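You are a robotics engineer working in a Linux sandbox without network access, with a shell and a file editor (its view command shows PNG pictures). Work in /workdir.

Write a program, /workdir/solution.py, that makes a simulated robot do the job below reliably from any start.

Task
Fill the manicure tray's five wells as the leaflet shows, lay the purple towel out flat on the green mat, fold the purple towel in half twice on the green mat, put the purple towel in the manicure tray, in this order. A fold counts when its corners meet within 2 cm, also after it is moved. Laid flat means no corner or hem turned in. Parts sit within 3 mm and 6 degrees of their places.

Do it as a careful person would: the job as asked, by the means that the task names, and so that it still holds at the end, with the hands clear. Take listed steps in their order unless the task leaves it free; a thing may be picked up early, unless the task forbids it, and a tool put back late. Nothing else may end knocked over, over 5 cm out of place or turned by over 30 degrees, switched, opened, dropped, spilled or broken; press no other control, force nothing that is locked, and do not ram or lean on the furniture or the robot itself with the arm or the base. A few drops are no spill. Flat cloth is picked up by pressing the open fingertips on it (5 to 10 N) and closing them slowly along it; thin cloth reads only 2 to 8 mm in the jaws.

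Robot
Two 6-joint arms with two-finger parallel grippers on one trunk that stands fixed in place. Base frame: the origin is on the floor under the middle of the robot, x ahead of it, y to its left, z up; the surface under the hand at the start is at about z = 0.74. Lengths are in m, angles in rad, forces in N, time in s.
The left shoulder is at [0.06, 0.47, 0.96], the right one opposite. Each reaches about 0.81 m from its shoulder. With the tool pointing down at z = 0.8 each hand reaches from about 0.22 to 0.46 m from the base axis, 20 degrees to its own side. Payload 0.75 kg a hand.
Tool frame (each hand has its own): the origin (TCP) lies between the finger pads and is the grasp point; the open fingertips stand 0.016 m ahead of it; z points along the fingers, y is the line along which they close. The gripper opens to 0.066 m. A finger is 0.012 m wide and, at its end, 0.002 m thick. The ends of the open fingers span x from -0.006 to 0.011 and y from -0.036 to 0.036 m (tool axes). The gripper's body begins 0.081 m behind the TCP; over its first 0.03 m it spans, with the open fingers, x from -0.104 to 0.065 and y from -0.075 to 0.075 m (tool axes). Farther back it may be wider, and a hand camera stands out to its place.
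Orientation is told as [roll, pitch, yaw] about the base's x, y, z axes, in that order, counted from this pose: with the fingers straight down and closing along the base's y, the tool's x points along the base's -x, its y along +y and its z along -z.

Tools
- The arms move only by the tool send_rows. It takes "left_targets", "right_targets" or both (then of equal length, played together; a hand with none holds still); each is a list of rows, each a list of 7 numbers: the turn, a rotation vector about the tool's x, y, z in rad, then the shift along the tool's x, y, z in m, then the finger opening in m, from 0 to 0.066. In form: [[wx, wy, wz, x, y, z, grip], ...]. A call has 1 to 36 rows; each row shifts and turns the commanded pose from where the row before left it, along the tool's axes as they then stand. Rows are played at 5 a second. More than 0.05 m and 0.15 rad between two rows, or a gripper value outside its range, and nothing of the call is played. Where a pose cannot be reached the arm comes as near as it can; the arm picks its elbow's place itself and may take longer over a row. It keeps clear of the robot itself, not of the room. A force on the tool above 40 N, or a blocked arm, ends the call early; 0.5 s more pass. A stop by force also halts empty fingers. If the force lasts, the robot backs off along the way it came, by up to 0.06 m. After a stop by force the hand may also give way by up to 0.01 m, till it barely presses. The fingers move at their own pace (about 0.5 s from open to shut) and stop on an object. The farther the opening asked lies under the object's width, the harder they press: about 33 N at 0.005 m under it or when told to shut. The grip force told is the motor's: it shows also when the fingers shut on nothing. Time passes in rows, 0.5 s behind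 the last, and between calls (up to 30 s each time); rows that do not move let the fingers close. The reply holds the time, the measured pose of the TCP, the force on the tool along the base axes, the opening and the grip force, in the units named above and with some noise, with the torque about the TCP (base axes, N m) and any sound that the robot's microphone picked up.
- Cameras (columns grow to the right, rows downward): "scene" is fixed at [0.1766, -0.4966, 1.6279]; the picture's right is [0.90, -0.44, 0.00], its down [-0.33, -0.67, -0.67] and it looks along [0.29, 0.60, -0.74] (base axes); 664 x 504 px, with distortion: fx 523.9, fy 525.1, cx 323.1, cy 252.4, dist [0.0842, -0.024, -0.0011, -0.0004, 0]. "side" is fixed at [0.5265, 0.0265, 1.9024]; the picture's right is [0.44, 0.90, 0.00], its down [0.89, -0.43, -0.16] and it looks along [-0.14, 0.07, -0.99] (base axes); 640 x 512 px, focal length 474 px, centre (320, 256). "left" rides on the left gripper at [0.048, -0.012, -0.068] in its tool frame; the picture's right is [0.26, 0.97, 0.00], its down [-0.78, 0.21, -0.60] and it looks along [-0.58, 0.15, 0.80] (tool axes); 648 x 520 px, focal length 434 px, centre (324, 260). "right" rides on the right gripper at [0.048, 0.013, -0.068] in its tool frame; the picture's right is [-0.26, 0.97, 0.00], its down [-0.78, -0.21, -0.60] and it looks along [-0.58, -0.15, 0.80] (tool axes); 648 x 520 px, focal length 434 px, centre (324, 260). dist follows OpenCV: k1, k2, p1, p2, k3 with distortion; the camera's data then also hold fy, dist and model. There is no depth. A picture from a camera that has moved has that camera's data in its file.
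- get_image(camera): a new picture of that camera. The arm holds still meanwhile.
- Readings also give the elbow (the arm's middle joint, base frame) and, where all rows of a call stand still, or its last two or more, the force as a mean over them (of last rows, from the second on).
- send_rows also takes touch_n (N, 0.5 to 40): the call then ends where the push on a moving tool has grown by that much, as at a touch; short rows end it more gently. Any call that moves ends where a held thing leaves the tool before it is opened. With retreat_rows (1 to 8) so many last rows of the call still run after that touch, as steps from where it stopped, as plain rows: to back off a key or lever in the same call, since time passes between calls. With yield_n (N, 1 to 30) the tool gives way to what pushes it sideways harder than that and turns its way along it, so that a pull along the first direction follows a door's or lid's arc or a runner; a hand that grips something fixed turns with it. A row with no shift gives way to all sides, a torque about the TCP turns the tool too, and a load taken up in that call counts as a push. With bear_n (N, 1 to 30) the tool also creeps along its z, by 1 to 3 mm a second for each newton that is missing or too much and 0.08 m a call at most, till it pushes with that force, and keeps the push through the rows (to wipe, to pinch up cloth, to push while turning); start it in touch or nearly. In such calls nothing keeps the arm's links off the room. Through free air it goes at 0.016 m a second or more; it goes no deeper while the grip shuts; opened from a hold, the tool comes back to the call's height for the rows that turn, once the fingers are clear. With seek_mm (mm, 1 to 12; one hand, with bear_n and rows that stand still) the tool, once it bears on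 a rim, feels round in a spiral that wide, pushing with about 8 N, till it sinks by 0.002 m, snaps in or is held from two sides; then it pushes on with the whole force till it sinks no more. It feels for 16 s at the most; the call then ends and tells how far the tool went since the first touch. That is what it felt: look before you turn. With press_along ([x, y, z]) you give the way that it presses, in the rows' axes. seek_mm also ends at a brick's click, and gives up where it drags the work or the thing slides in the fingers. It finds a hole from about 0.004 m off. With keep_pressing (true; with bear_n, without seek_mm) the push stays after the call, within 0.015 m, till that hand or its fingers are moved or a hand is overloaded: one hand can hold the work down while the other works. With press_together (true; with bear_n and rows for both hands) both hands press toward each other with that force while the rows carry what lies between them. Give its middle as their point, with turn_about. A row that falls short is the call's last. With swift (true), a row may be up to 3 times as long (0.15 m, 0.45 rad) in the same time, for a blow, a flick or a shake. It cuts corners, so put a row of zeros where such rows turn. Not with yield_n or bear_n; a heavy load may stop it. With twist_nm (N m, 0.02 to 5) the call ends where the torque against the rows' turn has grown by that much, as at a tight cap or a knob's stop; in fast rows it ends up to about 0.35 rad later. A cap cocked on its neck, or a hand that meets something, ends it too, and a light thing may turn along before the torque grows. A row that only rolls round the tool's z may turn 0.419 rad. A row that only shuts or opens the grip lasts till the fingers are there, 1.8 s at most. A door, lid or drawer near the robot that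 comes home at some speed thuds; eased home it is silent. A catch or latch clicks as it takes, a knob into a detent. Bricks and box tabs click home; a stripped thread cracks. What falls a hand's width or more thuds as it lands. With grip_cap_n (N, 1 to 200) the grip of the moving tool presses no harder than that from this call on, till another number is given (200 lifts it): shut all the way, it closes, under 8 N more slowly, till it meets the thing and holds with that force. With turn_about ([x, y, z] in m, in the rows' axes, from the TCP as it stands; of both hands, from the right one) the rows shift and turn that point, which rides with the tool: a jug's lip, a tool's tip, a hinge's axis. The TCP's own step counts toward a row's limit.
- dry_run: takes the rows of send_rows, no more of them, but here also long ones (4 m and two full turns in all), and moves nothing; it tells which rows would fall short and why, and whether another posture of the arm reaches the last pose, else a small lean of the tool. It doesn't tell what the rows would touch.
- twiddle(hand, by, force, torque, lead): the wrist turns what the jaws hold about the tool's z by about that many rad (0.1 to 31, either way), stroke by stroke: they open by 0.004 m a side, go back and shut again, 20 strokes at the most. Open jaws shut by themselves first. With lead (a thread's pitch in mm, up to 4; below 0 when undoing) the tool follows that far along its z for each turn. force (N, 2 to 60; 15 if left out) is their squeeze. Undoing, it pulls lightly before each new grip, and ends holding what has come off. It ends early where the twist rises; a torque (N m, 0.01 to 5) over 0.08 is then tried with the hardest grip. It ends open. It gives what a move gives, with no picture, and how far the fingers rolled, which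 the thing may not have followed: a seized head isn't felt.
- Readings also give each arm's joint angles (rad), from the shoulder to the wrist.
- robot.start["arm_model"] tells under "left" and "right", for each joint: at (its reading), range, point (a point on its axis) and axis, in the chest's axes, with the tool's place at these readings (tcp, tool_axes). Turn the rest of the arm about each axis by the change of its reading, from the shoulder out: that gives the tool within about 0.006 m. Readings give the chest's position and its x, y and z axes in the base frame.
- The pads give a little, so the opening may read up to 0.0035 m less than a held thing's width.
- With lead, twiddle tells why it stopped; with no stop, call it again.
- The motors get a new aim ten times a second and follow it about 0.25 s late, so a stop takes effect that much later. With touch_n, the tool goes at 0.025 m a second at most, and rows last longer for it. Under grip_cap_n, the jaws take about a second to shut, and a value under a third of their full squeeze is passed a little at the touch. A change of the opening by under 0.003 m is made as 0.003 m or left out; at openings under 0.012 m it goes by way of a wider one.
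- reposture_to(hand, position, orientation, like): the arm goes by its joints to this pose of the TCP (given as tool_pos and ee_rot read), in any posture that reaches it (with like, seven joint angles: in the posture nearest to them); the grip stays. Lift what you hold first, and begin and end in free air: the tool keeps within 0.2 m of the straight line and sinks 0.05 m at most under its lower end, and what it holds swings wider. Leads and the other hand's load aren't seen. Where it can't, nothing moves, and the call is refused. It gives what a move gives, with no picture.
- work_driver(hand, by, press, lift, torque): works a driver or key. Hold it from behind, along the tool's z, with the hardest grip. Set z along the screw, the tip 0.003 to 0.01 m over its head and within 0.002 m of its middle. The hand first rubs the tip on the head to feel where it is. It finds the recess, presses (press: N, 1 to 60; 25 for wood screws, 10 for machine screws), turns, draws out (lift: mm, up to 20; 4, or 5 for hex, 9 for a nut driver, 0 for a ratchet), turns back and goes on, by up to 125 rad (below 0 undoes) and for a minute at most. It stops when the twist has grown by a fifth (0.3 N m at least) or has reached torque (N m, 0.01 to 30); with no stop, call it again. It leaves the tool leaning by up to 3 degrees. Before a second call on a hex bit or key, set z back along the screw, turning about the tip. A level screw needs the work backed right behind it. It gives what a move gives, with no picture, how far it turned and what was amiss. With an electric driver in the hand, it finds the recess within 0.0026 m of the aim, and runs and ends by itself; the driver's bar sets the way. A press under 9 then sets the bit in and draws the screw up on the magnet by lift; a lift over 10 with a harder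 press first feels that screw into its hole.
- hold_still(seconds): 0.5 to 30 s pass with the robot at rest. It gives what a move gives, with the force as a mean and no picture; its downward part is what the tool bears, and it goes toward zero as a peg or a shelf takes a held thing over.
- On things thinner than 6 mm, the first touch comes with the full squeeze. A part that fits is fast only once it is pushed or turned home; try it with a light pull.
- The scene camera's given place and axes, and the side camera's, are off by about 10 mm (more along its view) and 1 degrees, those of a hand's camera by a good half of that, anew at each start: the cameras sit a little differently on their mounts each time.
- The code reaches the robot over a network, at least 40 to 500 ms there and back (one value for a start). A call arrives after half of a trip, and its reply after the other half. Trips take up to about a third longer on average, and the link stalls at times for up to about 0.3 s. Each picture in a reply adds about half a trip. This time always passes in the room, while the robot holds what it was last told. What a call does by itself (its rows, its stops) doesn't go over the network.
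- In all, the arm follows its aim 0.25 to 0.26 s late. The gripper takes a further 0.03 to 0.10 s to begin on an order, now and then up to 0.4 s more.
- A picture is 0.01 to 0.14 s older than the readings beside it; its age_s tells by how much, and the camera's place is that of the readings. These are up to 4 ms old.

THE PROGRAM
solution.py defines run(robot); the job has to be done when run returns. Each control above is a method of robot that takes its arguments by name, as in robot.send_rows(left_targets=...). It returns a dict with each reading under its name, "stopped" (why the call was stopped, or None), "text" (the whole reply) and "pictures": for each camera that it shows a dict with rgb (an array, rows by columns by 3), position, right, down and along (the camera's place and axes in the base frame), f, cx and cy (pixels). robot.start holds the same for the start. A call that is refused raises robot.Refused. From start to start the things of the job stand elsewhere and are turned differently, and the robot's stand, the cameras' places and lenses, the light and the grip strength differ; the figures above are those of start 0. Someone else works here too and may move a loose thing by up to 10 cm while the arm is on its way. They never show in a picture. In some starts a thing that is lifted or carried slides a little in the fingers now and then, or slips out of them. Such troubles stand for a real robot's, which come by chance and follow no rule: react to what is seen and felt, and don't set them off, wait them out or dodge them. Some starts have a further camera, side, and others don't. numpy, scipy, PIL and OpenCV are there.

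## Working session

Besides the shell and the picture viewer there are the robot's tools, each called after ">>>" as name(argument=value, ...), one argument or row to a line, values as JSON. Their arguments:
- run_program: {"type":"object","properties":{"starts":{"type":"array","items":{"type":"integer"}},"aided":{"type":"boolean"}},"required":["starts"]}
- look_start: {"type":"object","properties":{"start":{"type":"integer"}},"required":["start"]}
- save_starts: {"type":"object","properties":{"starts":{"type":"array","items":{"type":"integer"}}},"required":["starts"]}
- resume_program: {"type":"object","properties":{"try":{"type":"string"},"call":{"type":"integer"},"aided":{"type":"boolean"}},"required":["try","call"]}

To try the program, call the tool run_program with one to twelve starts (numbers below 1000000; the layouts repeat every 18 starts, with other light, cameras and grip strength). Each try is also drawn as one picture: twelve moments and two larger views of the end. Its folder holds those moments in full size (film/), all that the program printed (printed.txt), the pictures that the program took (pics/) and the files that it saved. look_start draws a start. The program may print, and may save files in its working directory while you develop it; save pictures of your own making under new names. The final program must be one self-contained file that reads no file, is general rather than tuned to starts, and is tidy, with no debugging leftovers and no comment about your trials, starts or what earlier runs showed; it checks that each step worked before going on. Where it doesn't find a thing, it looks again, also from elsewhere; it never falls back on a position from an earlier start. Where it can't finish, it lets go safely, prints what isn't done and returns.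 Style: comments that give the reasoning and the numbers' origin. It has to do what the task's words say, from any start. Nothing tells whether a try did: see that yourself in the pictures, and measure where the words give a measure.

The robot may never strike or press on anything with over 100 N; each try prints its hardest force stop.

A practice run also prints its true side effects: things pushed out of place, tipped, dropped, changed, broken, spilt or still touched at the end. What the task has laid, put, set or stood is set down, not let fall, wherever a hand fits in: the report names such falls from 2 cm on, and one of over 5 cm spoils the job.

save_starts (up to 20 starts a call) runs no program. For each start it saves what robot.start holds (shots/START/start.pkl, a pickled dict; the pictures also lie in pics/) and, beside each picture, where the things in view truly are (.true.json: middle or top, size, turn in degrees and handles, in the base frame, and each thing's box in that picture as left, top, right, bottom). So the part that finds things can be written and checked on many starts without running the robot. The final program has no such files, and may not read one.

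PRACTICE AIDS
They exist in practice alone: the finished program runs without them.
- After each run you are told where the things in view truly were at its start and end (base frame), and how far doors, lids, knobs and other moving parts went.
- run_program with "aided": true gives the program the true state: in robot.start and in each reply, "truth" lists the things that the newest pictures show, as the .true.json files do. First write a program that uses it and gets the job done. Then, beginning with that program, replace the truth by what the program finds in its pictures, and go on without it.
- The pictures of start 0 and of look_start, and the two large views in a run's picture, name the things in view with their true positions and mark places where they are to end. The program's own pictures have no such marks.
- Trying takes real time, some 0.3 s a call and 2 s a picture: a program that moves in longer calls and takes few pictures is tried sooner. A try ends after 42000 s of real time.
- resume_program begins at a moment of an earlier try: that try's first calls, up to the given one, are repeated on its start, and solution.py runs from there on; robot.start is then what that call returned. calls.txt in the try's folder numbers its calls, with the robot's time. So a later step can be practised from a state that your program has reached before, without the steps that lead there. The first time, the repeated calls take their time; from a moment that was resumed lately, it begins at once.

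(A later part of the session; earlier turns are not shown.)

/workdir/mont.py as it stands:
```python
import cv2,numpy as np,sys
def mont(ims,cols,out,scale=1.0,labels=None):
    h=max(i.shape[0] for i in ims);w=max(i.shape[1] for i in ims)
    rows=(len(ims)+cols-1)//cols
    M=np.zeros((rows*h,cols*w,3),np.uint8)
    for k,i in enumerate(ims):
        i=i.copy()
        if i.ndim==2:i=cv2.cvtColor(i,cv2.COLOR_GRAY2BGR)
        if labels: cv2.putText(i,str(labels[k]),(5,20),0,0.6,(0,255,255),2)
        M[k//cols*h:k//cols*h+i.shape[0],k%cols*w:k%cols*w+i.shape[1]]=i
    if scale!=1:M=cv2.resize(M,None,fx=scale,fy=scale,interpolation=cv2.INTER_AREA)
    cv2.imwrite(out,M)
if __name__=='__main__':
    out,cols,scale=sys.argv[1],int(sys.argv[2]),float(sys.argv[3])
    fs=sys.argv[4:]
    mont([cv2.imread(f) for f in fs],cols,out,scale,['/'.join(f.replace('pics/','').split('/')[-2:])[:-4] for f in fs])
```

```bash
cd /workdir && cat src/i_towel.py src/d_rig.py
```

```text
# ======================================================================================
# Steps 2 to 4: the towel
# ======================================================================================

INWARD = {side: np.array([0.0, MIRROR[side]]) for side in SHOULDER}   # from each hand towards the other


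def round_about(point, radius):
    return point[:2] + radius * circle(12)


class Towel:
    """Lays the towel out, folds it twice and puts it in the tray."""

    def __init__(self, bench):
        self.bench, self.rig, self.hands = bench, bench.rig, Hands(bench)
        self.last_seen = bench.mat.p if bench.heap is None else bench.heap.data.mean(axis=0)
        bench.heap = None

    def run(self):
        for _ in range(ATTEMPTS):
            try:
                strip = self.fold_lengthwise(self.lay_flat())
                self.stow(self.fold_across(strip))
                return
            except Setback as setback:
                print(f"towel: {setback}")
                self.put_down()
        raise Failure("the towel could not be folded and put in the tray")

    def put_down(self):
        """Lower whatever is held to the mat and let go of it."""
        hands = self.hands
        empty = [side for side in SHOULDER if side not in hands.holding or self.rig.width(side) < 0.0012]
        if empty:
            hands.let_go({side: np.zeros(2) for side in empty})
            self.bench.travel({side: self.bench.hub(side) for side in empty})
        if hands.holding:
            nips = {side: hands.nip(side) for side in hands.holding}
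            middle = np.mean(list(nips.values()), axis=0)
            self.last_seen = np.array([self.bench.mat.p[0] - 0.04, 0.03, middle[2]])
            spots = {side: self.last_seen + 0.9 * (nip - middle) for side, nip in nips.items()}
            hands.carry({side: [spot, at_height(spot, MAT_Z + 0.04)] for side, spot in spots.items()})
            hands.let_go({side: np.zeros(2) for side in spots})

    def see(self, spots, distance=0.4, z=MAT_Z + LAYER / 2):
        """The towel's footprint, looked for among the spots first, with all its rim seen twice if may be."""
        views = []
        for _ in range(4):
            views += self.hands.glance(spots, views, distance)
            try:
                shape = Footprint(views, z)
            except Setback:
                views = self.bench.sweep()
                shape = Footprint(views, z)
            spots = shape.rim()
            if np.min(sum(view.shows(view.project(at_height(spots, z))) for view in views)) >= 2:
                break
        self.last_seen = shape.middle
        return shape

    def see_end(self, point, radius):
        """The footprint round a point where the towel lies while a hand holds up the rest of it."""
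        views = []
        for _ in range(2):
            views += self.hands.glance(round_about(point, radius), views, 0.28)
        return Footprint(views)

    # ---- laying out ----

    def lay_flat(self):
        """Drape the towel by a long hem until it is seen to lie flat on the mat. Returns its corners."""
        shape, drapes = self.see(round_about(self.last_seen, 0.17)), 0
        for _ in range(8):
            if self.lies_flat(shape):
                return shape.quad()
            hem = self.free_hem(shape) if shape.area > 0.7 * TOWEL.prod() and drapes < 3 else None
            if hem is None:
                shape, drapes = self.open_out(shape), 0
                hem = self.free_hem(shape)
            if hem is not None:
                shape, drapes = self.spread(*hem), drapes + 1
        raise Setback("it would not lie flat")

    def lies_flat(self, shape):
        """A turned-in hem makes a side short, and a turned-in corner leaves the place bare where the hems meet."""
        corners = shape.quad()
        sides = norm(corners - np.roll(corners, -1, axis=0))
        return (shape.area > 0.96 * TOWEL.prod() and np.all(np.abs(sides - np.tile(TOWEL, 2)) < 0.012)
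                and cdist(corners, shape.outline).min(axis=1).max() < 0.012
                and np.all(np.abs(self.bench.mat.inner(at_height(corners, 0.0))[:, :2]) < LANDMARKS["mat"][:2] / 2)
                and all(plan[0] < np.inf for plan in self.far_corner_plans(corners).values()))

    def free_hem(self, shape):
        """(pinch plans, span, face) for the best long hem that lies free from corner to corner, or None."""
        best = (np.inf, None)
        for right, left in itertools.permutations([corner for corner in shape.corners() if corner[2] < 2.4], 2):
            length = norm(left[0] - right[0])
            if left[0][1] - right[0][1] < 0.12 or not TOWEL[1] - 0.07 < length < TOWEL[1] + 0.025:
                continue
            share = shape.hem_share(right[0], left[0])
            # Lifted by this hem, the side that is up now faces the way in which the cloth lies from it.
            face = 0.0 if (shape.middle - right[0]) @ left_of(left[0] - right[0]) < 0 else np.pi
            # The far edge of a towel that lies double is a fold and no hem.
            if share > 0.6 and (face == 0 or shape.area > 0.7 * TOWEL.prod()):
                plans = {side: self.hands.pinch_plan(side, *corner[:2], slack=0.7, ending=face)
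                         for side, corner in (("left", left), ("right", right))}
                cost = (0.3 * sum(plan[0] for plan in plans.values()) - 2 * share + 20 * abs(length - TOWEL[1])
                        + max(left[2], 1.9) + max(right[2], 1.9) + 0.1 * face)
                if cost < best[0]:
                    best = (cost, (plans, min(length, TOWEL[1]) - 0.024, face))
        return best[1]

    def spread(self, plans, span, face):
        """Lift the towel by the ends of a long hem and drape it over the mat."""
        mat = self.bench.mat.p
        far = min(mat[0] + TOWEL[0] / 2, 0.685)   # the right arm reaches no corner beyond that
        middle = np.array([far - TOWEL[0] / 2, mat[1] - 0.01])
        self.hands.pinch(plans)
        self.drape(span, TOWEL[0] - HELD, [far - 0.022, middle[1]], {side: face for side in SHOULDER})
        self.hands.let_go({side: unit([1.0, 0.0] - 0.5 * INWARD[side]) for side in SHOULDER})
        return self.see(middle + 0.75 * TOWEL * circle(4), 0.45)

    def drape(self, span, drop, end, faces):
        """Hang the cloth, `drop` long, between the hands and draw it over the table's front edge up to `end`.

        The edge strokes it smooth, and its free parts trail towards the robot.
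        """
        def carry(*stops, **options):
            self.hands.carry({side: [at_height([x, end[1]] - INWARD[side] * (span - slack) / 2, MAT_Z + z)
                                     for x, z, slack in stops] for side in SHOULDER},
                             faces, {side: 0.55 * INWARD[side] for side in SHOULDER}, **options)

        front = self.bench.mat.p[0] + TABLE_FRONT
        before = max(front - 0.03, 0.23)   # nearer, and it would touch the robot's plinth
        slack = max(0.02, span - norm(self.hands.nip("left") - self.hands.nip("right")))
        carry((front + 0.15, 0.2, slack), (front + 0.13, drop + 0.07, 0.02))
        carry((before, drop + 0.05, 0.0), rest=2)
        self.hands.spy("stretched", SHOULDER)
        shares = np.array([0.2, 0.4, 0.6, 0.75, 0.88])
        radii = drop - 0.05 + shares * (end[0] - front - drop + 0.05)
        carry((before, drop - 0.05, 0.0), *zip(front + radii * np.sin(shares * np.pi / 2), radii * np.cos(shares * np.pi / 2),
                                               0 * shares), (end[0], 0.02, 0.0), step=0.018)
        self.hands.spy("draped", SHOULDER)

    def open_out(self, shape):
        """Turn a heap into two overlapping triangles, the upper one with a free long hem.

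        However the towel is held, its lowest point is a corner; and held by a corner, its
        lowest point is the opposite one. Draped by those two, it folds along its diagonal.
        """
        hands = self.hands
        grips = [(side, hands.pinch_plan(side, point, inward, 2, slack=1.2), angle)
                 for point, inward, angle in shape.corners() for side in SHOULDER]
        if not grips:
            raise Setback("no place to take hold of it was found")
        side, plan, _ = min(grips, key=lambda grip: grip[1][0] + abs(grip[2] - 1.6) + np.random.uniform(0, 0.3))
        hands.pinch({side: plan})
        for _ in range(5):
            length = self.hang(side)
            self.take_lowest_corner(side, length)
            if length > norm(TOWEL) - 0.05:
                break
            hands.carry({side: [at_height(hands.nip(side)[:2] - 0.25 * length * INWARD[side], MAT_Z + 0.04)]},
                        leans={side: 0.5 * INWARD[side]})
            hands.let_go({side: -INWARD[side]})
            side = OTHER[side]
        else:
            raise Setback("it would not hang by one corner")
        drop = TOWEL.prod() / norm(TOWEL)
        end = np.array([self.bench.mat.p[0] + 0.06, 0.04])
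        self.drape(length - HELD - 0.025, drop, end, self.facing_each_other())
        hands.let_go({side: -INWARD[side] for side in SHOULDER})
        return self.see(end + [[0, -0.25], [0, 0.25], [-drop, -0.1], [-drop, 0.1]], 0.45)

    def facing_each_other(self):
        """Faces that put a finger of each holding hand, whichever needs less of the wrist, towards the other hand."""
        return {side: -np.copysign(np.pi / 2, offset) for side, offset in self.hands.holding.items()}

    def hang(self, side):
        """Let the towel hang free from one hand, and see with the other how far down it reaches."""
        hands, bench, other = self.hands, self.bench, OTHER[side]
        top = at_height([bench.mat.p[0] - 0.11, 0] - 0.03 * INWARD[side], MAT_Z + norm(TOWEL) + 0.05)
        bench.travel({other: bench.hub(other)})
        hands.carry({side: [at_height(0.7 * hands.nip(side) + 0.3 * top, MAT_Z + 0.26), top]}, self.facing_each_other(),
                    step=0.03)
        views = []
        for x, y in ((0.27, 0.36), (0.5, 0.3)):
            post = np.array([x, y * MIRROR[side], TRAVEL_Z])
            bench.travel({other: hands.pose_at(other, post, heading(top - post), 0.55 * unit((top - post)[:2]))}, rest=1)
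            views.append(self.rig.look(other))
        views += bench.fixed_views()
        column = Grid(top - 0.14, top + 0.14, 0.008).xy.reshape(-1, 2)
        points = np.vstack([at_height(column, z) for z in np.arange(MAT_Z + 0.01, top[2] - 0.15, 0.008)])
        points = points[painted_share(views, [view.paint("purple") for view in views], points) > 0.9]
        if not len(points):
            raise Setback("it is not seen to hang from the hand")
        # The very tip is too thin and dark to show.
        return min(self.rig.tool(side).outer(NIP)[2] - points[:, 2].min() + 0.015, norm(TOWEL) - HELD)

    def take_lowest_corner(self, side, length):
        """Trail the hanging towel so that its lowest corner comes to lie flat, and pinch that with the other hand."""
        hands, way = self.hands, INWARD[side]
        spot = np.array([self.bench.mat.p[0] - 0.11, 0.0])
        stops = ((0.09, length), (-0.03, length - 0.05), (-0.12, length - 0.11), (-0.45 * length, 0.55 * length))
        hands.carry({side: [at_height(spot + y * way, MAT_Z + z) for y, z in stops]}, self.facing_each_other(),
                    {side: 0.4 * way}, step=0.022)
        corners = [corner for corner in self.see_end(spot, 0.1).corners() if norm(corner[0] - spot) < 0.2]
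        if not corners:
            raise Setback("its lowest corner is not to be seen")
        point, inward, _ = max(corners, key=lambda corner: norm(corner[0] - hands.nip(side)[:2]) - 0.03 * max(corner[2], 1.8))
        hands.pinch({OTHER[side]: hands.pinch_plan(OTHER[side], point, inward, slack=1.2)})

    # ---- folding ----

    def far_corner_plans(self, corners):
        near_right, far_right, far_left, near_left = corners
        away = unit(far_right + far_left - near_right - near_left)
        return {side: self.hands.pinch_plan(side, corner, unit(MIRROR[side] * left_of(away) - away),
                                            ending=heading(-MIRROR[side] * left_of(away) - away))
                for side, corner in (("left", far_left), ("right", far_right))}

    def fold_lengthwise(self, corners):
        """Bring the far corners onto the near ones. Returns the corners of the strip."""
        hands = self.hands
        near_right, far_right, far_left, near_left = corners
        away = unit(far_right + far_left - near_right - near_left)
        inward = {side: unit(away + MIRROR[side] * left_of(away)) for side in SHOULDER}
        ends = {side: at_height(corner + (HELD + 0.003) * inward[side] - 0.004 * left_of(away), MAT_Z + 0.016)
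                for side, corner in (("left", near_left), ("right", near_right))}
        hands.pinch(self.far_corner_plans(corners))
        # The arch stays inside the half circle round the fold, so that the lower half is not dragged.
        arch = ((0.2, 0.09), (0.45, 0.125), (0.7, 0.1), (0.86, 0.06))
        hands.carry({side: [at_height(hands.nip(side) + share * (end - hands.nip(side)), MAT_Z + z) for share, z in arch]
                     for side, end in ends.items()}, {side: heading(-inward[side]) for side in ends},
                    {side: 0.6 * inward[side] for side in ends}, step=0.015)
        hands.settle(ends)
        hands.let_go({side: -inward[side] for side in ends})
        strip = self.see([near_right, (near_right + far_right) / 2, (near_left + far_left) / 2, near_left], 0.36, MAT_Z + LAYER).quad()
        self.inspect({"right": (strip[0], inward["right"]), "left": (strip[3], inward["left"])}, MAT_Z + 2 * LAYER)
        return strip

    def inspect(self, corners, z):
        views = {side: [] for side in corners}
        for offset in (-0.7, 0.0, 0.7):
            goals = {}
            for side, (point, inward) in corners.items():
                posts = (self.bench.viewpoint(side, at_height(point, z), heading(inward) + offset, distance) for distance in (0.17, 0.2, 0.25))
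                goals[side] = next(filter(None, posts), self.bench.hub(side))
            self.bench.travel(goals, MAT_Z + 0.1, rest=1)
            for side in corners:
                views[side].append(self.rig.look(side))
        self.bench.register(sum(views.values(), []))
        return views

    def fold_across(self, corners):
        """Bring the strip's left end onto its right one. Returns the corners of the packet."""
        hands, side = self.hands, "left"
        near_right, far_right, far_left, near_left = corners
        along = unit(near_left + far_left - near_right - far_right)
        start, end = (near_left + far_left) / 2, (near_right + far_right) / 2
        hands.pinch({side: hands.pinch_plan(side, start, -along, 2, slack=0.15)})
        # The left arm does not reach the right end where it lies. Lifting the strip draws that end
        # in, by the height less the 7 cm that the sagging cloth takes up.
        draw = max(self.bench.mat.p[1] - 0.08, 0.05) - end[1]
        end = end + draw * along
        faces = {side: heading(-along)}
        hands.carry({side: [at_height(start - 0.02 * along, MAT_Z + 0.1), at_height(start + 0.01 * along, MAT_Z + 0.08 + draw),
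                            at_height(end + 0.17 * along, MAT_Z + 0.18), at_height(end + 0.12 * along, MAT_Z + 0.15)]},
                    faces, step=0.015)
        hands.spy("high", [side])
        shape = self.see_end(end, 0.1)
        self.bench.travel({OTHER[side]: self.bench.hub(OTHER[side])})
        end += along * np.percentile((shape.outline[norm(shape.outline - end) < 0.07] - end) @ along, 30)
        away = -left_of(along)
        near, far = (shape.corner_near(end + sign * away * TOWEL[0] / 4, along, -sign * away) for sign in (-1, 1))
        away = unit(away + unit(far - near))
        along = left_of(away)
        end = near + away * norm(start - near_left) + (HELD + 0.002) * along
        hands.carry({side: [at_height(end + 0.075 * along, MAT_Z + 0.115), at_height(end + 0.035 * along, MAT_Z + 0.07)]},
                    {side: heading(-along)}, {side: 0.3 * along}, step=0.015)
        hands.settle({side: at_height(end, MAT_Z + 0.026)})
        hands.let_go({side: -along})
        packet = self.see([near, far, far + 0.2 * along, near + 0.2 * along], 0.28, MAT_Z + 2 * LAYER).quad()
        self.bench.travel({"left": self.bench.hub("left")})
        self.inspect({"right": (packet[0], unit(away + along))}, MAT_Z + 4 * LAYER)
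        return packet

    # ---- putting away ----

    def stow(self, corners):
        """Lift the packet by its open end and lay it, same side up, in the tray's compartment."""
        hands, bench, side = self.hands, self.bench, "left"
        near_right, far_right, far_left, near_left = corners
        along, edge = unit(near_left + far_left - near_right - far_right), (near_right + far_right) / 2
        hands.pinch({side: hands.pinch_plan(side, edge, along, 4, slack=0.3)})
        hands.carry({side: [at_height(edge + y * along, MAT_Z + z) for y, z in ((0.08, 0.12), (0.15, 0.19), (0.16, 0.34))]},
                    {side: heading(along)}, step=0.018)
        hands.spy("high", [side])
        middle = bench.tray.outer(at_height(np.mean(COMPARTMENT, axis=0), 0.0))[:2]
        along = bench.tray.R[:2, 1] * np.sign(bench.tray.R[:2, 1].sum())
        faces = {side: heading(along)}
        hands.carry({side: [at_height(middle + 0.085 * along, MAT_Z + 0.34)]}, faces, step=0.02, rest=3)
        stops = ((0.085, 0.2), (0.05, 0.175), (-0.01, 0.13), (-0.055, 0.08))
        hands.carry({side: [at_height(middle + y * along, MAT_Z + z) for y, z in stops]}, faces, {side: 0.3 * along}, step=0.012)
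        hands.settle({side: at_height(middle - 0.08 * along, MAT_Z + 0.022)})
        hands.let_go({side: -0.5 * along})
        packet = self.see(round_about(middle, 0.12), 0.28, MAT_Z + 0.015).quad()
        inward = unit(along - left_of(along))
        self.inspect({side: (packet[np.argmin(packet @ inward)], inward)}, MAT_Z + 0.027)


# ======================================================================================
# Moving the arms
# ======================================================================================

OTHER = {"left": "right", "right": "left"}


class Setback(Exception):
    """A step went wrong in a way that a fresh look and a new attempt may mend."""


class Failure(Exception):
    """The job cannot be finished."""


def box_points(low, high, spacing):
    """Points that cover the surface of a box."""
    axes = [np.linspace(a, b, max(2, int(round((b - a) / spacing)) + 1)) for a, b in zip(low, high)]
    points = np.stack(np.meshgrid(*axes), axis=-1).reshape(-1, 3)
    return points[np.any((points == low) | (points == high), axis=1)]


def finger_points():
    points = []
    for z in (0.016, 0.010, 0.003, -0.005, -0.014, -0.024, -0.034, -0.045, -0.057, -0.07):
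        x0, x1, y0, y1 = (np.interp(-z, -FINGER[:, 0], FINGER[:, i]) for i in range(1, 5))
        points += [[x, y, z] for x in np.linspace(x0, x1, 2 + int((x1 - x0) / 0.011)) for y in (y0, y1)]
    return np.array(points)


# The rigid parts of a hand in its tool frame, measured in the other hand's pictures:
# rail, motor and wrist, the bracket on one side, the camera on the other.
HAND_BOXES = (((-0.025, -0.075, -0.105), (0.025, 0.075, -0.081)), ((-0.035, -0.035, -0.235), (0.035, 0.035, -0.105)),
              ((-0.106, -0.028, -0.148), (-0.05, 0.028, -0.103)), ((0.04, -0.025, -0.092), (0.066, 0.025, -0.068)))
HAND_POINTS = np.vstack([box_points(low, high, 0.024) for low, high in HAND_BOXES])
FINGER_POINTS = finger_points()


def jaw_points(width):
    one = FINGER_POINTS + [0, width / 2, 0]
    return np.vstack([one, one * [1, -1, 1]])


def arm_points(side, tool):
    """Points on the hand, without its fingers, and on the forearm's underside and flanks."""
    q = joints_for(side, tool)
    elbow = SHOULDER[side] + turn_z(MIRROR[side] * q[0]) @ turn([0, q[1], 0]) @ UPPER_ARM
    spine = np.linspace(tool.outer([0, 0, -HAND]), elbow, 10)[:7]
    flank = 0.04 * at_height(left_of(outward(side, elbow)), 0.0)
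    return np.vstack([tool.outer(HAND_POINTS), spine - 0.035 * UP, spine + flank, spine - flank])


def box_distance(points, low, high):
    beyond = np.maximum(np.asarray(low) - points, points - np.asarray(high))
    return norm(np.maximum(beyond, 0)) + np.minimum(beyond.max(axis=-1), 0)


class Rig:
    """The robot, driven by true tool poses in the table's frame."""

    def __init__(self, robot):
        self.robot, self.reply = robot, robot.start
        self.cal = Calibration(robot.start)
        self.fixed_cameras = [name for name in robot.start["pictures"] if name not in SHOULDER]
        self.command = {side: read_pose(self.reply, side) for side in SHOULDER}   # rows count from this
        self.aim = dict(self.command)                          # where each tool is meant to be
        self.trim = {side: np.zeros(6) for side in SHOULDER}   # extra command that overcomes friction
        self.grip = {side: OPEN for side in SHOULDER}
        self.adrift = set()                                    # arms whose command is only guessed
        self.gains = {}

    # ---- sensing ----

    def tool(self, side):
        return self.cal.true_tool(side, read_pose(self.reply, side), read_joints(self.reply, side))

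    def width(self, side):
        return self.reply[side + "_width"]

    def look(self, camera, picture=None):
        picture = picture or self.robot.get_image(camera=camera)["pictures"][camera]
        view = View(camera, picture, self.gains.get(camera))
        self.gains[camera] = view.gains
        if camera in SHOULDER:
            view.joints = read_joints(self.reply, camera)
            self.hide_fingers(view, self.width(camera))
        view.pose, view.tray = self.cal.camera_pose(view), self.cal.frame("tray")
        for side in SHOULDER.keys() - {camera}:
            self._hide_arm(view, side)
        return view

    def hide_fingers(self, view, width):
        for sign in (-1, 1):
            for i in range(4):
                corners = view.project(finger_corners(FINGER[i:i + 2], width, sign), self.cal.mount[view.camera])
                view.hidden |= grown(hull_mask(view.shape, corners), 3 if i == 0 else 8)

    def _hide_arm(self, view, side):
        tool = self.tool(side)
        joints = joint_frames(side, read_joints(self.reply, side))[0]
        cube = box_points([-0.045] * 3, [0.045] * 3, 1)
        solids = [tool.outer(box_points(low, high, 1)) for low, high in HAND_BOXES]
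        solids += [tool.outer(finger_corners(FINGER, self.width(side), sign)) for sign in (-1, 1)]
        solids += [np.vstack([cube + joints[i], cube + joints[i + 1]]) for i in (1, 2)]
        mask = np.zeros(view.shape, bool)
        for solid in solids:
            if view.pose.inner(solid)[:, 2].min() > 0.03:
                mask |= hull_mask(view.shape, view.project(solid))
        view.hidden |= grown(mask, 3)

    # ---- moving ----

    def follow(self, paths, step=0.03, grips=None, rest=0, **options):
        """Take one or both tools through their lists of poses, in step with each other.

        `step` is the most metres per row, `grips` the openings to reach evenly on the way,
        and `rest` the number of still rows at the end.
        """
        lines = {side: [self.command[side]] + [
            within_reach(side, self.cal.reading_for(side, pose).nudged(self.trim[side])) for pose in path]
            for side, path in paths.items()}
        # Rows that each leg needs; a row may turn by 0.15 rad at the most.
        legs = np.max([[max(norm(b.p - a.p) / step, norm(a.twist_to(b)[:3]) / min(0.14, 8 * step), 1e-6)
                        for a, b in zip(line, line[1:])] for line in lines.values()], axis=0)
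        stops = np.r_[0, np.cumsum(legs)]
        count = int(np.ceil(stops[-1]))
        progress = np.interp(np.linspace(0, stops[-1], count + 1), stops, np.arange(len(stops)))
        rows = {}
        for side, line in lines.items():
            poses = [line[int(s)].blend(line[min(int(s) + 1, len(line) - 1)], s % 1) for s in progress]
            openings = np.linspace(self.grip[side], (grips or {}).get(side, self.grip[side]), count + 1)[1:]
            moves = [a.inv() @ b for a, b in zip(poses, poses[1:])]
            rows[side] = [[*turn_of(move.R), *move.p, opening] for move, opening in zip(moves, openings)]
            rows[side] += [[0.0] * 6 + [openings[-1]]] * rest
            self.command[side], self.aim[side] = line[-1], paths[side][-1]
        self._play(rows, options)

    def set_jaws(self, openings, **options):
        """Run each named hand's jaws through its list of openings; the arms hold still."""
        self._play({side: [[0.0] * 6 + [opening] for opening in series] for side, series in openings.items()}, options)

    def _play(self, rows, options):
        for first in range(0, len(next(iter(rows.values()))), 36):   # a call takes 36 rows at the most
            targets = {side + "_targets": np.array(part[first:first + 36], float).tolist() for side, part in rows.items()}
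            self.reply = self.robot.send_rows(**targets, **options)
            self.grip.update({side: targets[side + "_targets"][-1][6] for side in rows})
            short = [key for key in self.reply if "out of reach" in key]
            if self.reply["stopped"] or short:
                for side in rows:
                    self.command[side], self.aim[side] = read_pose(self.reply, side), self.tool(side)
                    self.trim[side][:] = 0
                    self.adrift.add(side)
                if self.reply["stopped"]:
                    raise Setback(f"the move was stopped: {self.reply['stopped']}")

    def move(self, side, pose, step=0.03, **options):
        self.follow({side: [pose]}, step, **options)

    def refresh_command(self, side):
        """After a stop, make the commanded pose known again by naming it outright."""
        if side in self.adrift:
            self.adrift.discard(side)
            pose = self.command[side]
            try:
                self.reply = self.robot.reposture_to(
                    hand=side, position=pose.p.tolist(), like=list(self.reply[side + "_joint angles"]),
                    orientation=Rotation.from_matrix(pose.R @ DOWN_POSE).as_euler("xyz").tolist())
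            except self.robot.Refused:
                pass   # the guess is good to a centimetre, which the trim makes up for

    def miss(self, side):
        """The twist from where the tool is to where it is meant to be."""
        return self.tool(side).twist_to(self.aim[side])

    def retrim(self, side, gain=0.85):
        """Lean the command against the soft joints' lag, for the moves that follow."""
        limit = np.r_[[0.06] * 3, [0.025] * 3]
        self.trim[side] = np.clip(self.trim[side] + gain * self.miss(side), -limit, limit)

    def creep(self, goals, shares, step=0.02):
        """Go straight to the goals in stages, and trim after each.

        Friction holds a joint back by the same amount as long as it keeps its direction,
        so what one stage measures is right for the next.
        """
        starts = dict(self.aim)
        for share in shares:
            self.follow({side: [starts[side].blend(goal, share)] for side, goal in goals.items()}, step)
            for side in goals:
                self.retrim(side)
```

```bash
cd /workdir && cat src/f_bench.py; cat show.py zoom.py dev.py; ls runs; cat shots/0/pics/000_scene.true.json | head -c 3000
```

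```text
# ======================================================================================
# The workplace: what stands where, and how a hand gets about in it
# ======================================================================================

TRAVEL_Z = TABLE_Z + 0.22   # a carried bottle clears a standing one at this height of the TCP

# The bench's fixed surroundings in the mat's frame, measured in the scene camera's pictures.
WALL_Y = 0.575              # the wall on the left
TABLE_FRONT = -0.225        # the table's front edge
BOARDS = ((0.19, -0.26, 0.26), (0.135, -1.1, -0.48))   # leaflet stands: front foot x, y from, y to
BOARD_SLOPE, BOARD_HEIGHT = 0.6, 0.27                  # they lean back by 0.6 rad
OTHER_KIT = ((-0.15, -1.1, 0.0), (0.15, -0.565, 0.05))  # someone else's work, to the right
PLINTH = ((-0.3, -0.7, 0.0), (0.18, 0.7, 0.845))       # the robot's own, in the base frame


class Bench:
    """What is known of the things on the table, and the moves that keep clear of them."""

    def __init__(self, rig):
        self.rig, self.cal = rig, rig.cal
        self.places = {}     # part -> pose of its foot, for the parts that stand or lie about
        self.loads = {}      # side -> (part, its pose in the tool's frame)
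        self.heap = None     # search tree of points in the towel, as long as that is only in the way

    @property
    def mat(self):
        return self.cal.frame("mat")

    @property
    def tray(self):
        return self.cal.frame("tray")

    def ground(self, xy):
        """The points of the table, the mat or the tray that lie at these places."""
        points = at_height(xy, TABLE_Z)
        for landmark, size in LANDMARKS.items():
            local = self.cal.frame(landmark).inner(points)[..., :2]
            points[..., 2] = np.where(np.all(np.abs(local) < size[:2] / 2, axis=-1), TABLE_Z + size[2], points[..., 2])
        sunken = box_distance(self.tray.inner(points)[..., :2], *COMPARTMENT) < 0
        points[..., 2] = np.where(sunken, TABLE_Z + TRAY_FLOOR, points[..., 2])
        return points

    # ---- clearance ----

    def gap(self, points, ignore=(), ground=True):
        """The least distance from these points to anything known."""
        local = self.mat.inner(points)
        gaps = [WALL_Y - local[:, 1], box_distance(local, *OTHER_KIT), box_distance(points, *PLINTH)]
        for foot, y_from, y_to in BOARDS:
            front = (foot - local[:, 0]) * np.cos(BOARD_SLOPE) + local[:, 2] * np.sin(BOARD_SLOPE)
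            gaps.append(np.max([front, y_from - local[:, 1], local[:, 1] - y_to, local[:, 2] - BOARD_HEIGHT], axis=0))
        if ground:
            gaps.append(points[:, 2] - MAT_Z)
        if "tray" not in ignore:
            size = LANDMARKS["tray"]
            gaps.append(box_distance(self.tray.inner(points), size * [-0.5, -0.5, 0], size * [0.5, 0.5, 1]))
        gaps += [part.distance(pose.inner(points)) for part, pose in self.places.items() if part not in ignore]
        if self.heap is not None:   # soft, and known only by a hull that is too large
            gaps.append(0.004 + self.heap.query(points, distance_upper_bound=0.04)[0])
        return float(np.min(gaps))

    def room(self, side, tool, width=OPEN, ignore=(), touching=False):
        """The gap round the arm at a pose; with `touching`, the fingertips may be on the ground."""
        body, jaws = arm_points(side, tool), jaw_points(width)
        if side in self.loads and self.loads[side][0] not in ignore:
            part, held = self.loads[side]
            jaws = np.vstack([jaw_points(part.grip_width), held.outer(part.skin)])
        return min(self.gap(body, ignore), self.gap(tool.outer(jaws), ignore, ground=not touching))

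    def apart(self, side, tool, other=None):
        """The gap between this arm at a pose and the other one, where it is or at `other`."""
        other = other or self.rig.aim[OTHER[side]]
        clouds = [np.vstack([arm_points(arm, pose), pose.outer(jaw_points(OPEN))])[::2]
                  for arm, pose in ((side, tool), (OTHER[side], other))]
        return float(cdist(*clouds).min())

    def allows(self, side, tool, spare=0.012):
        return reachable(side, tool, -0.015) and reachable(side, self.cal.reading_for(side, tool), spare)

    # ---- travel ----

    def hub(self, side, yaw=None):
        """A pose in free air in front of the shoulder, where the hand can turn any way."""
        place = SHOULDER[side] + [0.27, MIRROR[side] * 0.10, 0.05]
        return Pose(place, tool_axes(heading(outward(side, place)) if yaw is None else yaw))

    def _swing(self, side, start, end):
        """Poses from start to end with the joints moving evenly, so that none runs into its stop."""
        first, last = joints_for(side, start), joints_for(side, end)
        path = []
        for share in np.linspace(0, 1, 3 + int(np.abs(last - first).max() / 0.2))[1:-1]:
            pose = joint_frames(side, first + share * (last - first))[2]
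            path.append(pose.shifted(UP * max(0.0, min(start.p[2], end.p[2]) - pose.p[2])))
        return path + [end]

    def route(self, side, goal, height=TRAVEL_Z):
        """Up to the travel height, across, and down; by way of the hub where that gives more room."""
        start = self.rig.aim[side]
        up, over = (pose.shifted(UP * max(0.0, height - pose.p[2])) for pose in (start, goal))
        best = None
        for pull in (0.0, 0.3, 0.6, 1.0):
            stops = [up]
            for end in (up, over) if pull else ():
                q, home = joints_for(side, end), joints_for(side, self.hub(side))
                stops.append(joint_frames(side, q + pull * (home - q) * [1, 1, 1, 1, 1, 0])[2])
            path = [pose for a, b in zip(stops, stops[1:] + [over]) for pose in self._swing(side, a, b)]
            room = min(self.room(side, pose) for pose in path[:-1])
            if best is None or room > best[0] + 0.003:
                best = (room, path)
            if room > min(0.03, self.room(side, up), self.room(side, over)) - 0.002:
                break
        return [up] + best[1] + [goal]

    def low_height(self, side, goal):
        """The lowest travel height at which hand and load keep 2 cm from everything, or nearest to that."""
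        def room(height):
            route = self.route(side, goal, height)[1:-1]
            between = [a.blend(b, share) for a, b in zip(route, route[1:]) for share in (0.25, 0.5, 0.75)]
            return min(0.02, *(self.room(side, pose) for pose in route + between))

        best = (-np.inf, None)
        for height in max(self.rig.aim[side].p[2], goal.p[2]) + np.array([0.0, 0.025, 0.05, 0.08, 0.12]):
            best = max(best, (round(room(height), 3), -height))
            if best[0] >= 0.02:
                break
        return -best[1]

    def travel(self, goals, height=TRAVEL_Z, step=0.035, **options):
        routes = {}
        for side, goal in goals.items():
            if side in self.rig.adrift:
                self.rig.move(side, self.route(side, goal, height)[0])
                self.rig.refresh_command(side)
            self.rig.trim[side][:] = 0
            routes[side] = self.route(side, goal, height)
        count = max(len(route) for route in routes.values())
        self.rig.follow({side: route + route[-1:] * (count - len(route)) for side, route in routes.items()},
                        step, **options)

    # ---- looking ----

    def viewpoint(self, side, target, yaw, distance, lean=0.0, other=None):
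        """A tool pose that has the target in the gap between the open fingers, or None.

        The hand leans outward by as much more than `lean` as it takes to get there. It keeps
        away from the other hand, if that one's pose is given as `other`.
        """
        window = unit([-0.4, -0.1 * MIRROR[side], 0.9])
        bearing = heading(outward(side, target))
        for extra in np.arange(0, 1.0, 0.07):
            for twist in (0.0, 0.3, -0.3):
                R = tool_axes(yaw + twist, lean + extra, bearing)
                tool = Pose(target - R @ (window * distance + self.cal.told_mount[side].p), R)
                if (tool.p[0] > 0.2 and self.allows(side, tool) and self.room(side, tool) > 0.035
                        and (other is None or self.apart(side, tool, other) > 0.07)):
                    return tool
        return None

    def fixed_views(self, pictures=None):
        """Pictures of the fixed cameras, leaving out one that is dazzled."""
        views = [self.rig.look(camera, pictures and pictures[camera]) for camera in self.rig.fixed_cameras]
        return [view for view in views if np.median(view.value) < 0.93 and view.paint("green").any()]

    def clutter(self, view):
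        """Where the parts are in a view, with a margin."""
        poses = {**self.places, **{part: self.rig.tool(side) @ held for side, (part, held) in self.loads.items()}}
        mask = np.zeros(view.shape, bool)
        for part, pose in poses.items():
            points = pose.outer(part.skin + 0.005 * unit((part.skin - UP * part.height / 2) / [1, 1, 3]))
            if view.pose.inner(points)[:, 2].min() > 0.01:
                mask |= hull_mask(view.shape, view.project(points))
        return grown(mask, 5)

    def mark(self, view, slack=0.02, landmarks=tuple(LANDMARKS)):
        clutter = self.clutter(view)
        for landmark in landmarks:
            mark_landmark(view, landmark, self.cal.frame(landmark), slack, clutter)

    def find_landmarks_roughly(self):
        pictures = self.rig.robot.start["pictures"]
        views = [self.rig.look(side, pictures[side]) for side in SHOULDER] + self.fixed_views(pictures)
        for yaw in (0.0, 0.8, -0.8, None):
            found = {landmark: search_landmark(views, landmark) for landmark in LANDMARKS}
            if all(place is not None for place in found.values()):
                for landmark, place in found.items():
                    self.cal.put(landmark, place)
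                return
            if yaw is not None:
                self.rig.follow({side: [self.hub(side, yaw * MIRROR[side])] for side in SHOULDER}, rest=1)
                views += [self.rig.look(side) for side in SHOULDER] + self.fixed_views()
        raise Setback("the mat or the tray is nowhere to be seen")

    def survey(self):
        """Calibrate by showing both hand cameras the landmarks from many sides. Returns the views."""
        self.find_landmarks_roughly()
        half = LANDMARKS["mat"] / 2
        middle, tray = self.mat.p, self.tray.p
        near_left, far_left, near_right, far_right = (self.mat.outer(half * [x, y, 0]) for y in (1, -1) for x in (-1, 1))
        # (target, yaw, distance, lean): the yaws and leans vary so that each wrist joint's error shows.
        tour = {"left": [(tray, 1.1, 0.36, 0), (tray, 0.1, 0.40, 0), (tray, 0.0, 0.36, 0.5), (far_left, -0.6, 0.36, 0.3),
                         (middle, -1.2, 0.50, 0.2), (tray, -1.3, 0.34, 0.2), (near_left, -2.3, 0.32, 0),
                         (near_left, -0.6, 0.33, 0), (near_left, 1.2, 0.36, 0)],
                "right": [(middle, 1.2, 0.48, 0.2), (far_right, 0.6, 0.36, 0.3), (near_right, 2.3, 0.30, 0),
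                          (far_right, 2.0, 0.36, 0.3), (near_right, 0.9, 0.42, 0.4), (near_right, 0.3, 0.32, 0),
                          (far_right, -0.7, 0.36, 0.3), (near_right, -1.0, 0.34, 0), (near_right, 1.5, 0.38, 0)]}
        views = []
        for stop in range(len(tour["left"])):
            goals = {side: self.viewpoint(side, *tour[side][stop]) or self.hub(side) for side in SHOULDER}
            self.travel(goals, rest=1)
            views += [self.rig.look(side) for side in SHOULDER]
            if stop in (2, 5):
                views += self.fixed_views()
        for side in SHOULDER:
            own = [view for view in views if view.camera == side]
            self.cal.mount[side] = fit_camera_mount(own, self.cal.told_mount[side])
            for view in own:
                view.hidden[:] = False
                self.rig.hide_fingers(view, OPEN)
        for view in views:
            self.mark(view, 0.08, ["mat"])
        self.cal.adjust(views, [80, 60, 40, 25, 15, 8, 5, 3], learn=False)
        self.find_tray(views)
        for view in views:
            self.mark(view, 0.05)
        self.cal.adjust(views, [80, 60, 40, 25, 15, 8, 5, 3, 2, 1.5, 1.5])
        return views

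    def find_tray(self, views):
        place = search_landmark(views, "tray")
        if place is None:
            raise Setback("the tray is nowhere to be seen")
        self.cal.put("tray", turn_wells_forward(views, place))

    def register(self, views):
        """Refine the poses of fresh views by the landmarks' edges. Tells whether the tray is where it was."""
        votes = [tray_votes(view, self.tray, self.clutter(view)) for view in views]
        in_place = sum(np.sum(~vote) for vote in votes) < 30 + 0.08 * sum(map(len, votes))
        for view in views:
            self.mark(view, landmarks=LANDMARKS if in_place else ["mat"])
        self.cal.loosen("tray", [0.001, 0.001, 0.004])   # it is light, and a part going in may nudge it
        self.cal.adjust(views, [12, 6, 3, 2, 1.5])
        return in_place

    def sweep(self):
        """Registered pictures of the whole workplace from several sides; follows the tray if it has moved."""
        views = []
        for spot_left, spot_right, yaw in (((0.1, 0.42), (-0.05, -0.05), 0.5), ((-0.12, 0.45), (-0.1, -0.35), -0.4),
                                           ((-0.08, 0.15), (0.0, -0.35), 1.2), ((0.05, 0.42), (-0.1, -0.3), 0.1)):
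            self.travel({side: self.viewpoint(side, self.mat.outer([*spot, 0]), yaw * MIRROR[side], 0.4) or self.hub(side)
                         for side, spot in (("left", spot_left), ("right", spot_right)) if side not in self.loads}, rest=1)
            views += [self.rig.look(side) for side in SHOULDER if side not in self.loads]
        views += self.fixed_views()
        if not self.register(views):
            self.find_tray(views)
            for view in views:
                self.mark(view, 0.05)
                view.tray = self.tray
            self.cal.adjust(views, [40, 25, 15, 8, 5, 3, 2, 1.5])
        return views

    def find_heap(self, views):
        """Note where the towel is: in the places that look purple from all sides."""
        spots = Grid(*WORK_AREA, 0.01).xy.reshape(-1, 2)
        masks = [ndimage.binary_fill_holes(view.paint("purple")) for view in views]
        inside = []
        for z in TABLE_Z + np.arange(0.005, 0.1, 0.01):
            spots = spots[painted_share(views, masks, at_height(spots, z), 3) > 0.85]
            inside += list(at_height(spots, z))
        self.heap = cKDTree(inside) if inside else None
"""show.py run cols scale idx... : logged views with overlays"""
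import sys,os
from dev import *
G={};exec(lib(),G);globals().update({k:v for k,v in G.items() if k[:2]!='__'})
def draw(v):
    e=v.e;im=v.bgr.copy()
    fr={k:Pose(at_height(e['x'][e['slot'][k]],.74),turn_z(e['x'][e['slot'][k]][2])) for k in LANDMARKS}
    if os.environ.get('T'):
        mark_landmark(v,'tray',fr['tray'],.12)
        if 'tray' in v.marks: dots(im,v.project(v.pose.outer(v.marks['tray'])),(0,0,255),1)
        P=np.vstack([fr['tray'].outer(rect(np.zeros(3),LANDMARKS['tray'],0,.022,60))]+[fr['tray'].outer(at_height(p.well.p[:2]+(circle(4)*1.414 if p.square else circle(24))*(p.radius+.002),.022)) for p in PARTS])
        dots(im,v.project(P),(255,255,0),1)
    if 'fit' in e:
        p=PARTS[e['fit'][0]];P=Pose(*e['fit'][1:3]);dots(im,v.project(P.outer(rim(v,p,P)[0])),(0,255,255),1)
    for pts,col in e.get('pts',[]): dots(im,v.project(np.array(pts)),col,3 if len(pts)<10 else 1)
    if os.environ.get('C') and 'purple towel' in e['truth']:
        for k,q in enumerate(v.project(np.array(e['truth']['purple towel']['own_corners']))):
            dots(im,q,(0,255,0),2);cv2.putText(im,str(k),tuple(np.clip(q+4,-99,999).astype(int).tolist()),0,.6,(0,255,0),2)
    return im
if __name__=='__main__':
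    if os.path.exists('v/m.png'): os.remove('v/m.png')
    ims=[];lab=[]
    for a in sys.argv[3:]:
        if '_' in a: V=views_of(a.replace('_','_start'),G);r=a;continue
        for i in (range(*map(int,a.split(':'))) if ':' in a else [int(a)]):
            ims.append(draw(V[i]));lab.append(f'{r} {i} {V.log[i]["cam"]}')
    mont(ims,int(sys.argv[1]),'v/m.png',float(sys.argv[2]),lab)
"""zoom.py cols halfsize_m run idx:corner ... : crops round true corners"""
import sys,os
from dev import *
G={};exec(lib(),G);globals().update({k:v for k,v in G.items() if k[:2]!='__'})
ims=[];lab=[];H=float(sys.argv[2]);S=int(os.environ.get('S',400))
for a in sys.argv[3:]:
    if '_' in a: V=views_of(a.replace('_','_start'),G);r=a;continue
    i,k=map(int,a.split(':'));v=V[i];C=np.array(v.e['truth']['purple towel']['own_corners'])
    c=v.project(C[k:k+1])[0];h=H/v.pixel_size(C[k]);s=S/2/h
    M=np.array([[s,0,S/2-s*c[0]],[0,s,S/2-s*c[1]]]);im=cv2.warpAffine(v.bgr,M,(S,S),flags=cv2.INTER_CUBIC)
    im=(255*(im/255.)**.75).astype(np.uint8)
    for j,q in enumerate(v.project(C)*s+M[:,2]): dots(im,q,(0,255,0),2)
    for pts,col in v.e.get('pts',[]):
        if len(pts)<10: dots(im,v.project(np.array(pts))*s+M[:,2],col,2)
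    ims.append(im);lab.append(f'{r} {i}')
mont(ims,int(sys.argv[1]),'v/m.png',1,lab)
import json,pickle,cv2,numpy as np
from mont import mont
def load(s):
    st=pickle.load(open(f'shots/{s}/start.pkl','rb'))
    seen={}
    for c in st['pictures']:
        for t in json.load(open(f'shots/{s}/pics/000_{c}.true.json'))['things']:
            seen[t['name']+('T' if 'top' in t else '')]=t
    return st,seen
def loadpic(path):
    p=json.load(open(path[:-4]+'.json')); p={k:(np.array(v) if isinstance(v,list) else v) for k,v in p.items()}
    p['rgb']=cv2.imread(path)[:,:,::-1].copy(); return p
def proj(p,P):
    R=np.array([p['right'],p['down'],p['along']]); X=(np.array(P)-p['position'])@R.T
    x=X[:,:2]/X[:,2:]
    if 'dist' in p:
        k1,k2,p1,p2,k3=p['dist']; r2=(x**2).sum(1,keepdims=True)
        x=x*(1+k1*r2+k2*r2**2)
    return x*[p['f'],p.get('fy',p['f'])]+[p['cx'],p['cy']],X[:,2]
def rect(c,size,yaw,z,n=40):
    a=np.radians(yaw);R=np.array([[np.cos(a),-np.sin(a)],[np.sin(a),np.cos(a)]])
    C=np.array([[1,1],[1,-1],[-1,-1],[-1,1],[1,1]])*np.array(size[:2])/2@R.T+c[:2]
    P=np.vstack([np.linspace(C[i],C[i+1],n) for i in range(4)])
    return np.c_[P,np.full(len(P),z)]
import glob,os
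def lib():
    return ''.join(open(f).read() for f in sorted(glob.glob('/workdir/src/*.py')))
def views_of(run,G):
    L=pickle.load(open(f'/workdir/runs/{run}/log.pkl','rb'))
    class A:
        log=L
        def __len__(s):return len(L)
        def __getitem__(s,i):
            e=L[i];p=dict(e['pic']);p['rgb']=cv2.imdecode(p['rgb'],1)
            v=G['View'](e['cam'],p,e['gains']);v.pose=G['Pose'](*e['pose']);v.hidden=np.unpackbits(e['hidden'])[:v.shape[0]*v.shape[1]].reshape(v.shape)>0
            v.joints=e["joints"];x=e["x"][e["slot"]["tray"]];v.tray=G["Pose"]([x[0],x[1],.74],G["turn_z"](x[2]));v.e=e;v.bgr=p['rgb'][:,:,::-1].copy();v.idx=i;return v
    return A()
def dots(im,P,c=(0,0,255),r=1):
    for q in np.reshape(P,(-1,2)): cv2.circle(im,tuple(np.clip(np.round(q),-1e4,1e4).astype(int).tolist()),r,c,-1)
    return im
002_start0
003_start1
003_start2
003_start4
003_start6
004_start0
007_start0
007_start3
007_start9
008_start0
008_start1
008_start12
008_start16
008_start8
009_start8
010_start13
010_start15
010_start3
010_start4
010_start5
010_start9
011_start5
012_start5
013_start5
014_start5
015_start18
015_start20
015_start21
015_start25
015_start27
015_start29
015_start31
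016_start5
017_start5
018_start5
019_start5
020_start5
021_start5
022_start5
023_start5
024_start5
{"time_s": 0.0, "things": [{"name": "manicure tray", "centre": [0.509, 0.556, 0.751], "size": [0.276, 0.256, 0.022], "yaw": 1.0, "tilt": 0, "foot_top_z": [0.74, 0.762], "box": [186, 108, 324, 203]}, {"name": "red polish bottle", "centre": [0.284, 0.594, 0.775], "size": [0.029, 0.029, 0.07], "yaw": -90.0, "tilt": 0, "foot_top_z": [0.74, 0.81], "box": [156, 147, 171, 175]}, {"name": "remover bottle", "centre": [0.324, 0.476, 0.789], "size": [0.036, 0.036, 0.099], "yaw": 83.0, "tilt": 0, "foot_top_z": [0.74, 0.839], "box": [181, 160, 203, 200]}, {"name": "cuticle cream jar", "centre": [0.293, 0.659, 0.76], "size": [0.045, 0.045, 0.04], "yaw": -99.0, "tilt": 0, "foot_top_z": [0.74, 0.78], "box": [148, 136, 170, 160]}, {"name": "pink polish bottle", "centre": [0.36, -0.203, 0.775], "size": [0.029, 0.029, 0.07], "yaw": -47.0, "tilt": 0, "foot_top_z": [0.74, 0.81], "box": [329, 418, 346, 447]}, {"name": "nail buffer block", "centre": [0.399, -0.117, 0.785], "size": [0.025, 0.025, 0.09], "yaw": -106.0, "tilt": 0, "foot_top_z": [0.74, 0.83], "box": [326, 354, 345, 393]}, {"name": "purple towel", "centre": [0.526, -0.167, 0.762], "corners": [[0.409, -0.086, 0.764], [0.522, -0.273, 0.749], [0.602, -0.267, 0.743], [0.54, -0.022, 0.747]], "top_z": 0.808, "own_corners": [[0.409, -0.086, 0.764], [0.471, -0.21, 0.743], [0.602, -0.267, 0.743], [0.54, -0.022, 0.747]], "lies_open": 0.29, "box": [344, 315, 478, 434]}, {"name": "green mat", "top": [0.461, 0.17, 0.743], "size": [0.464, 0.364], "yaw": 90.0}, {"name": "manicure tray", "top": [0.478, 0.555, 0.746], "size": [0.24, 0.198], "yaw": 91.0}]}
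```

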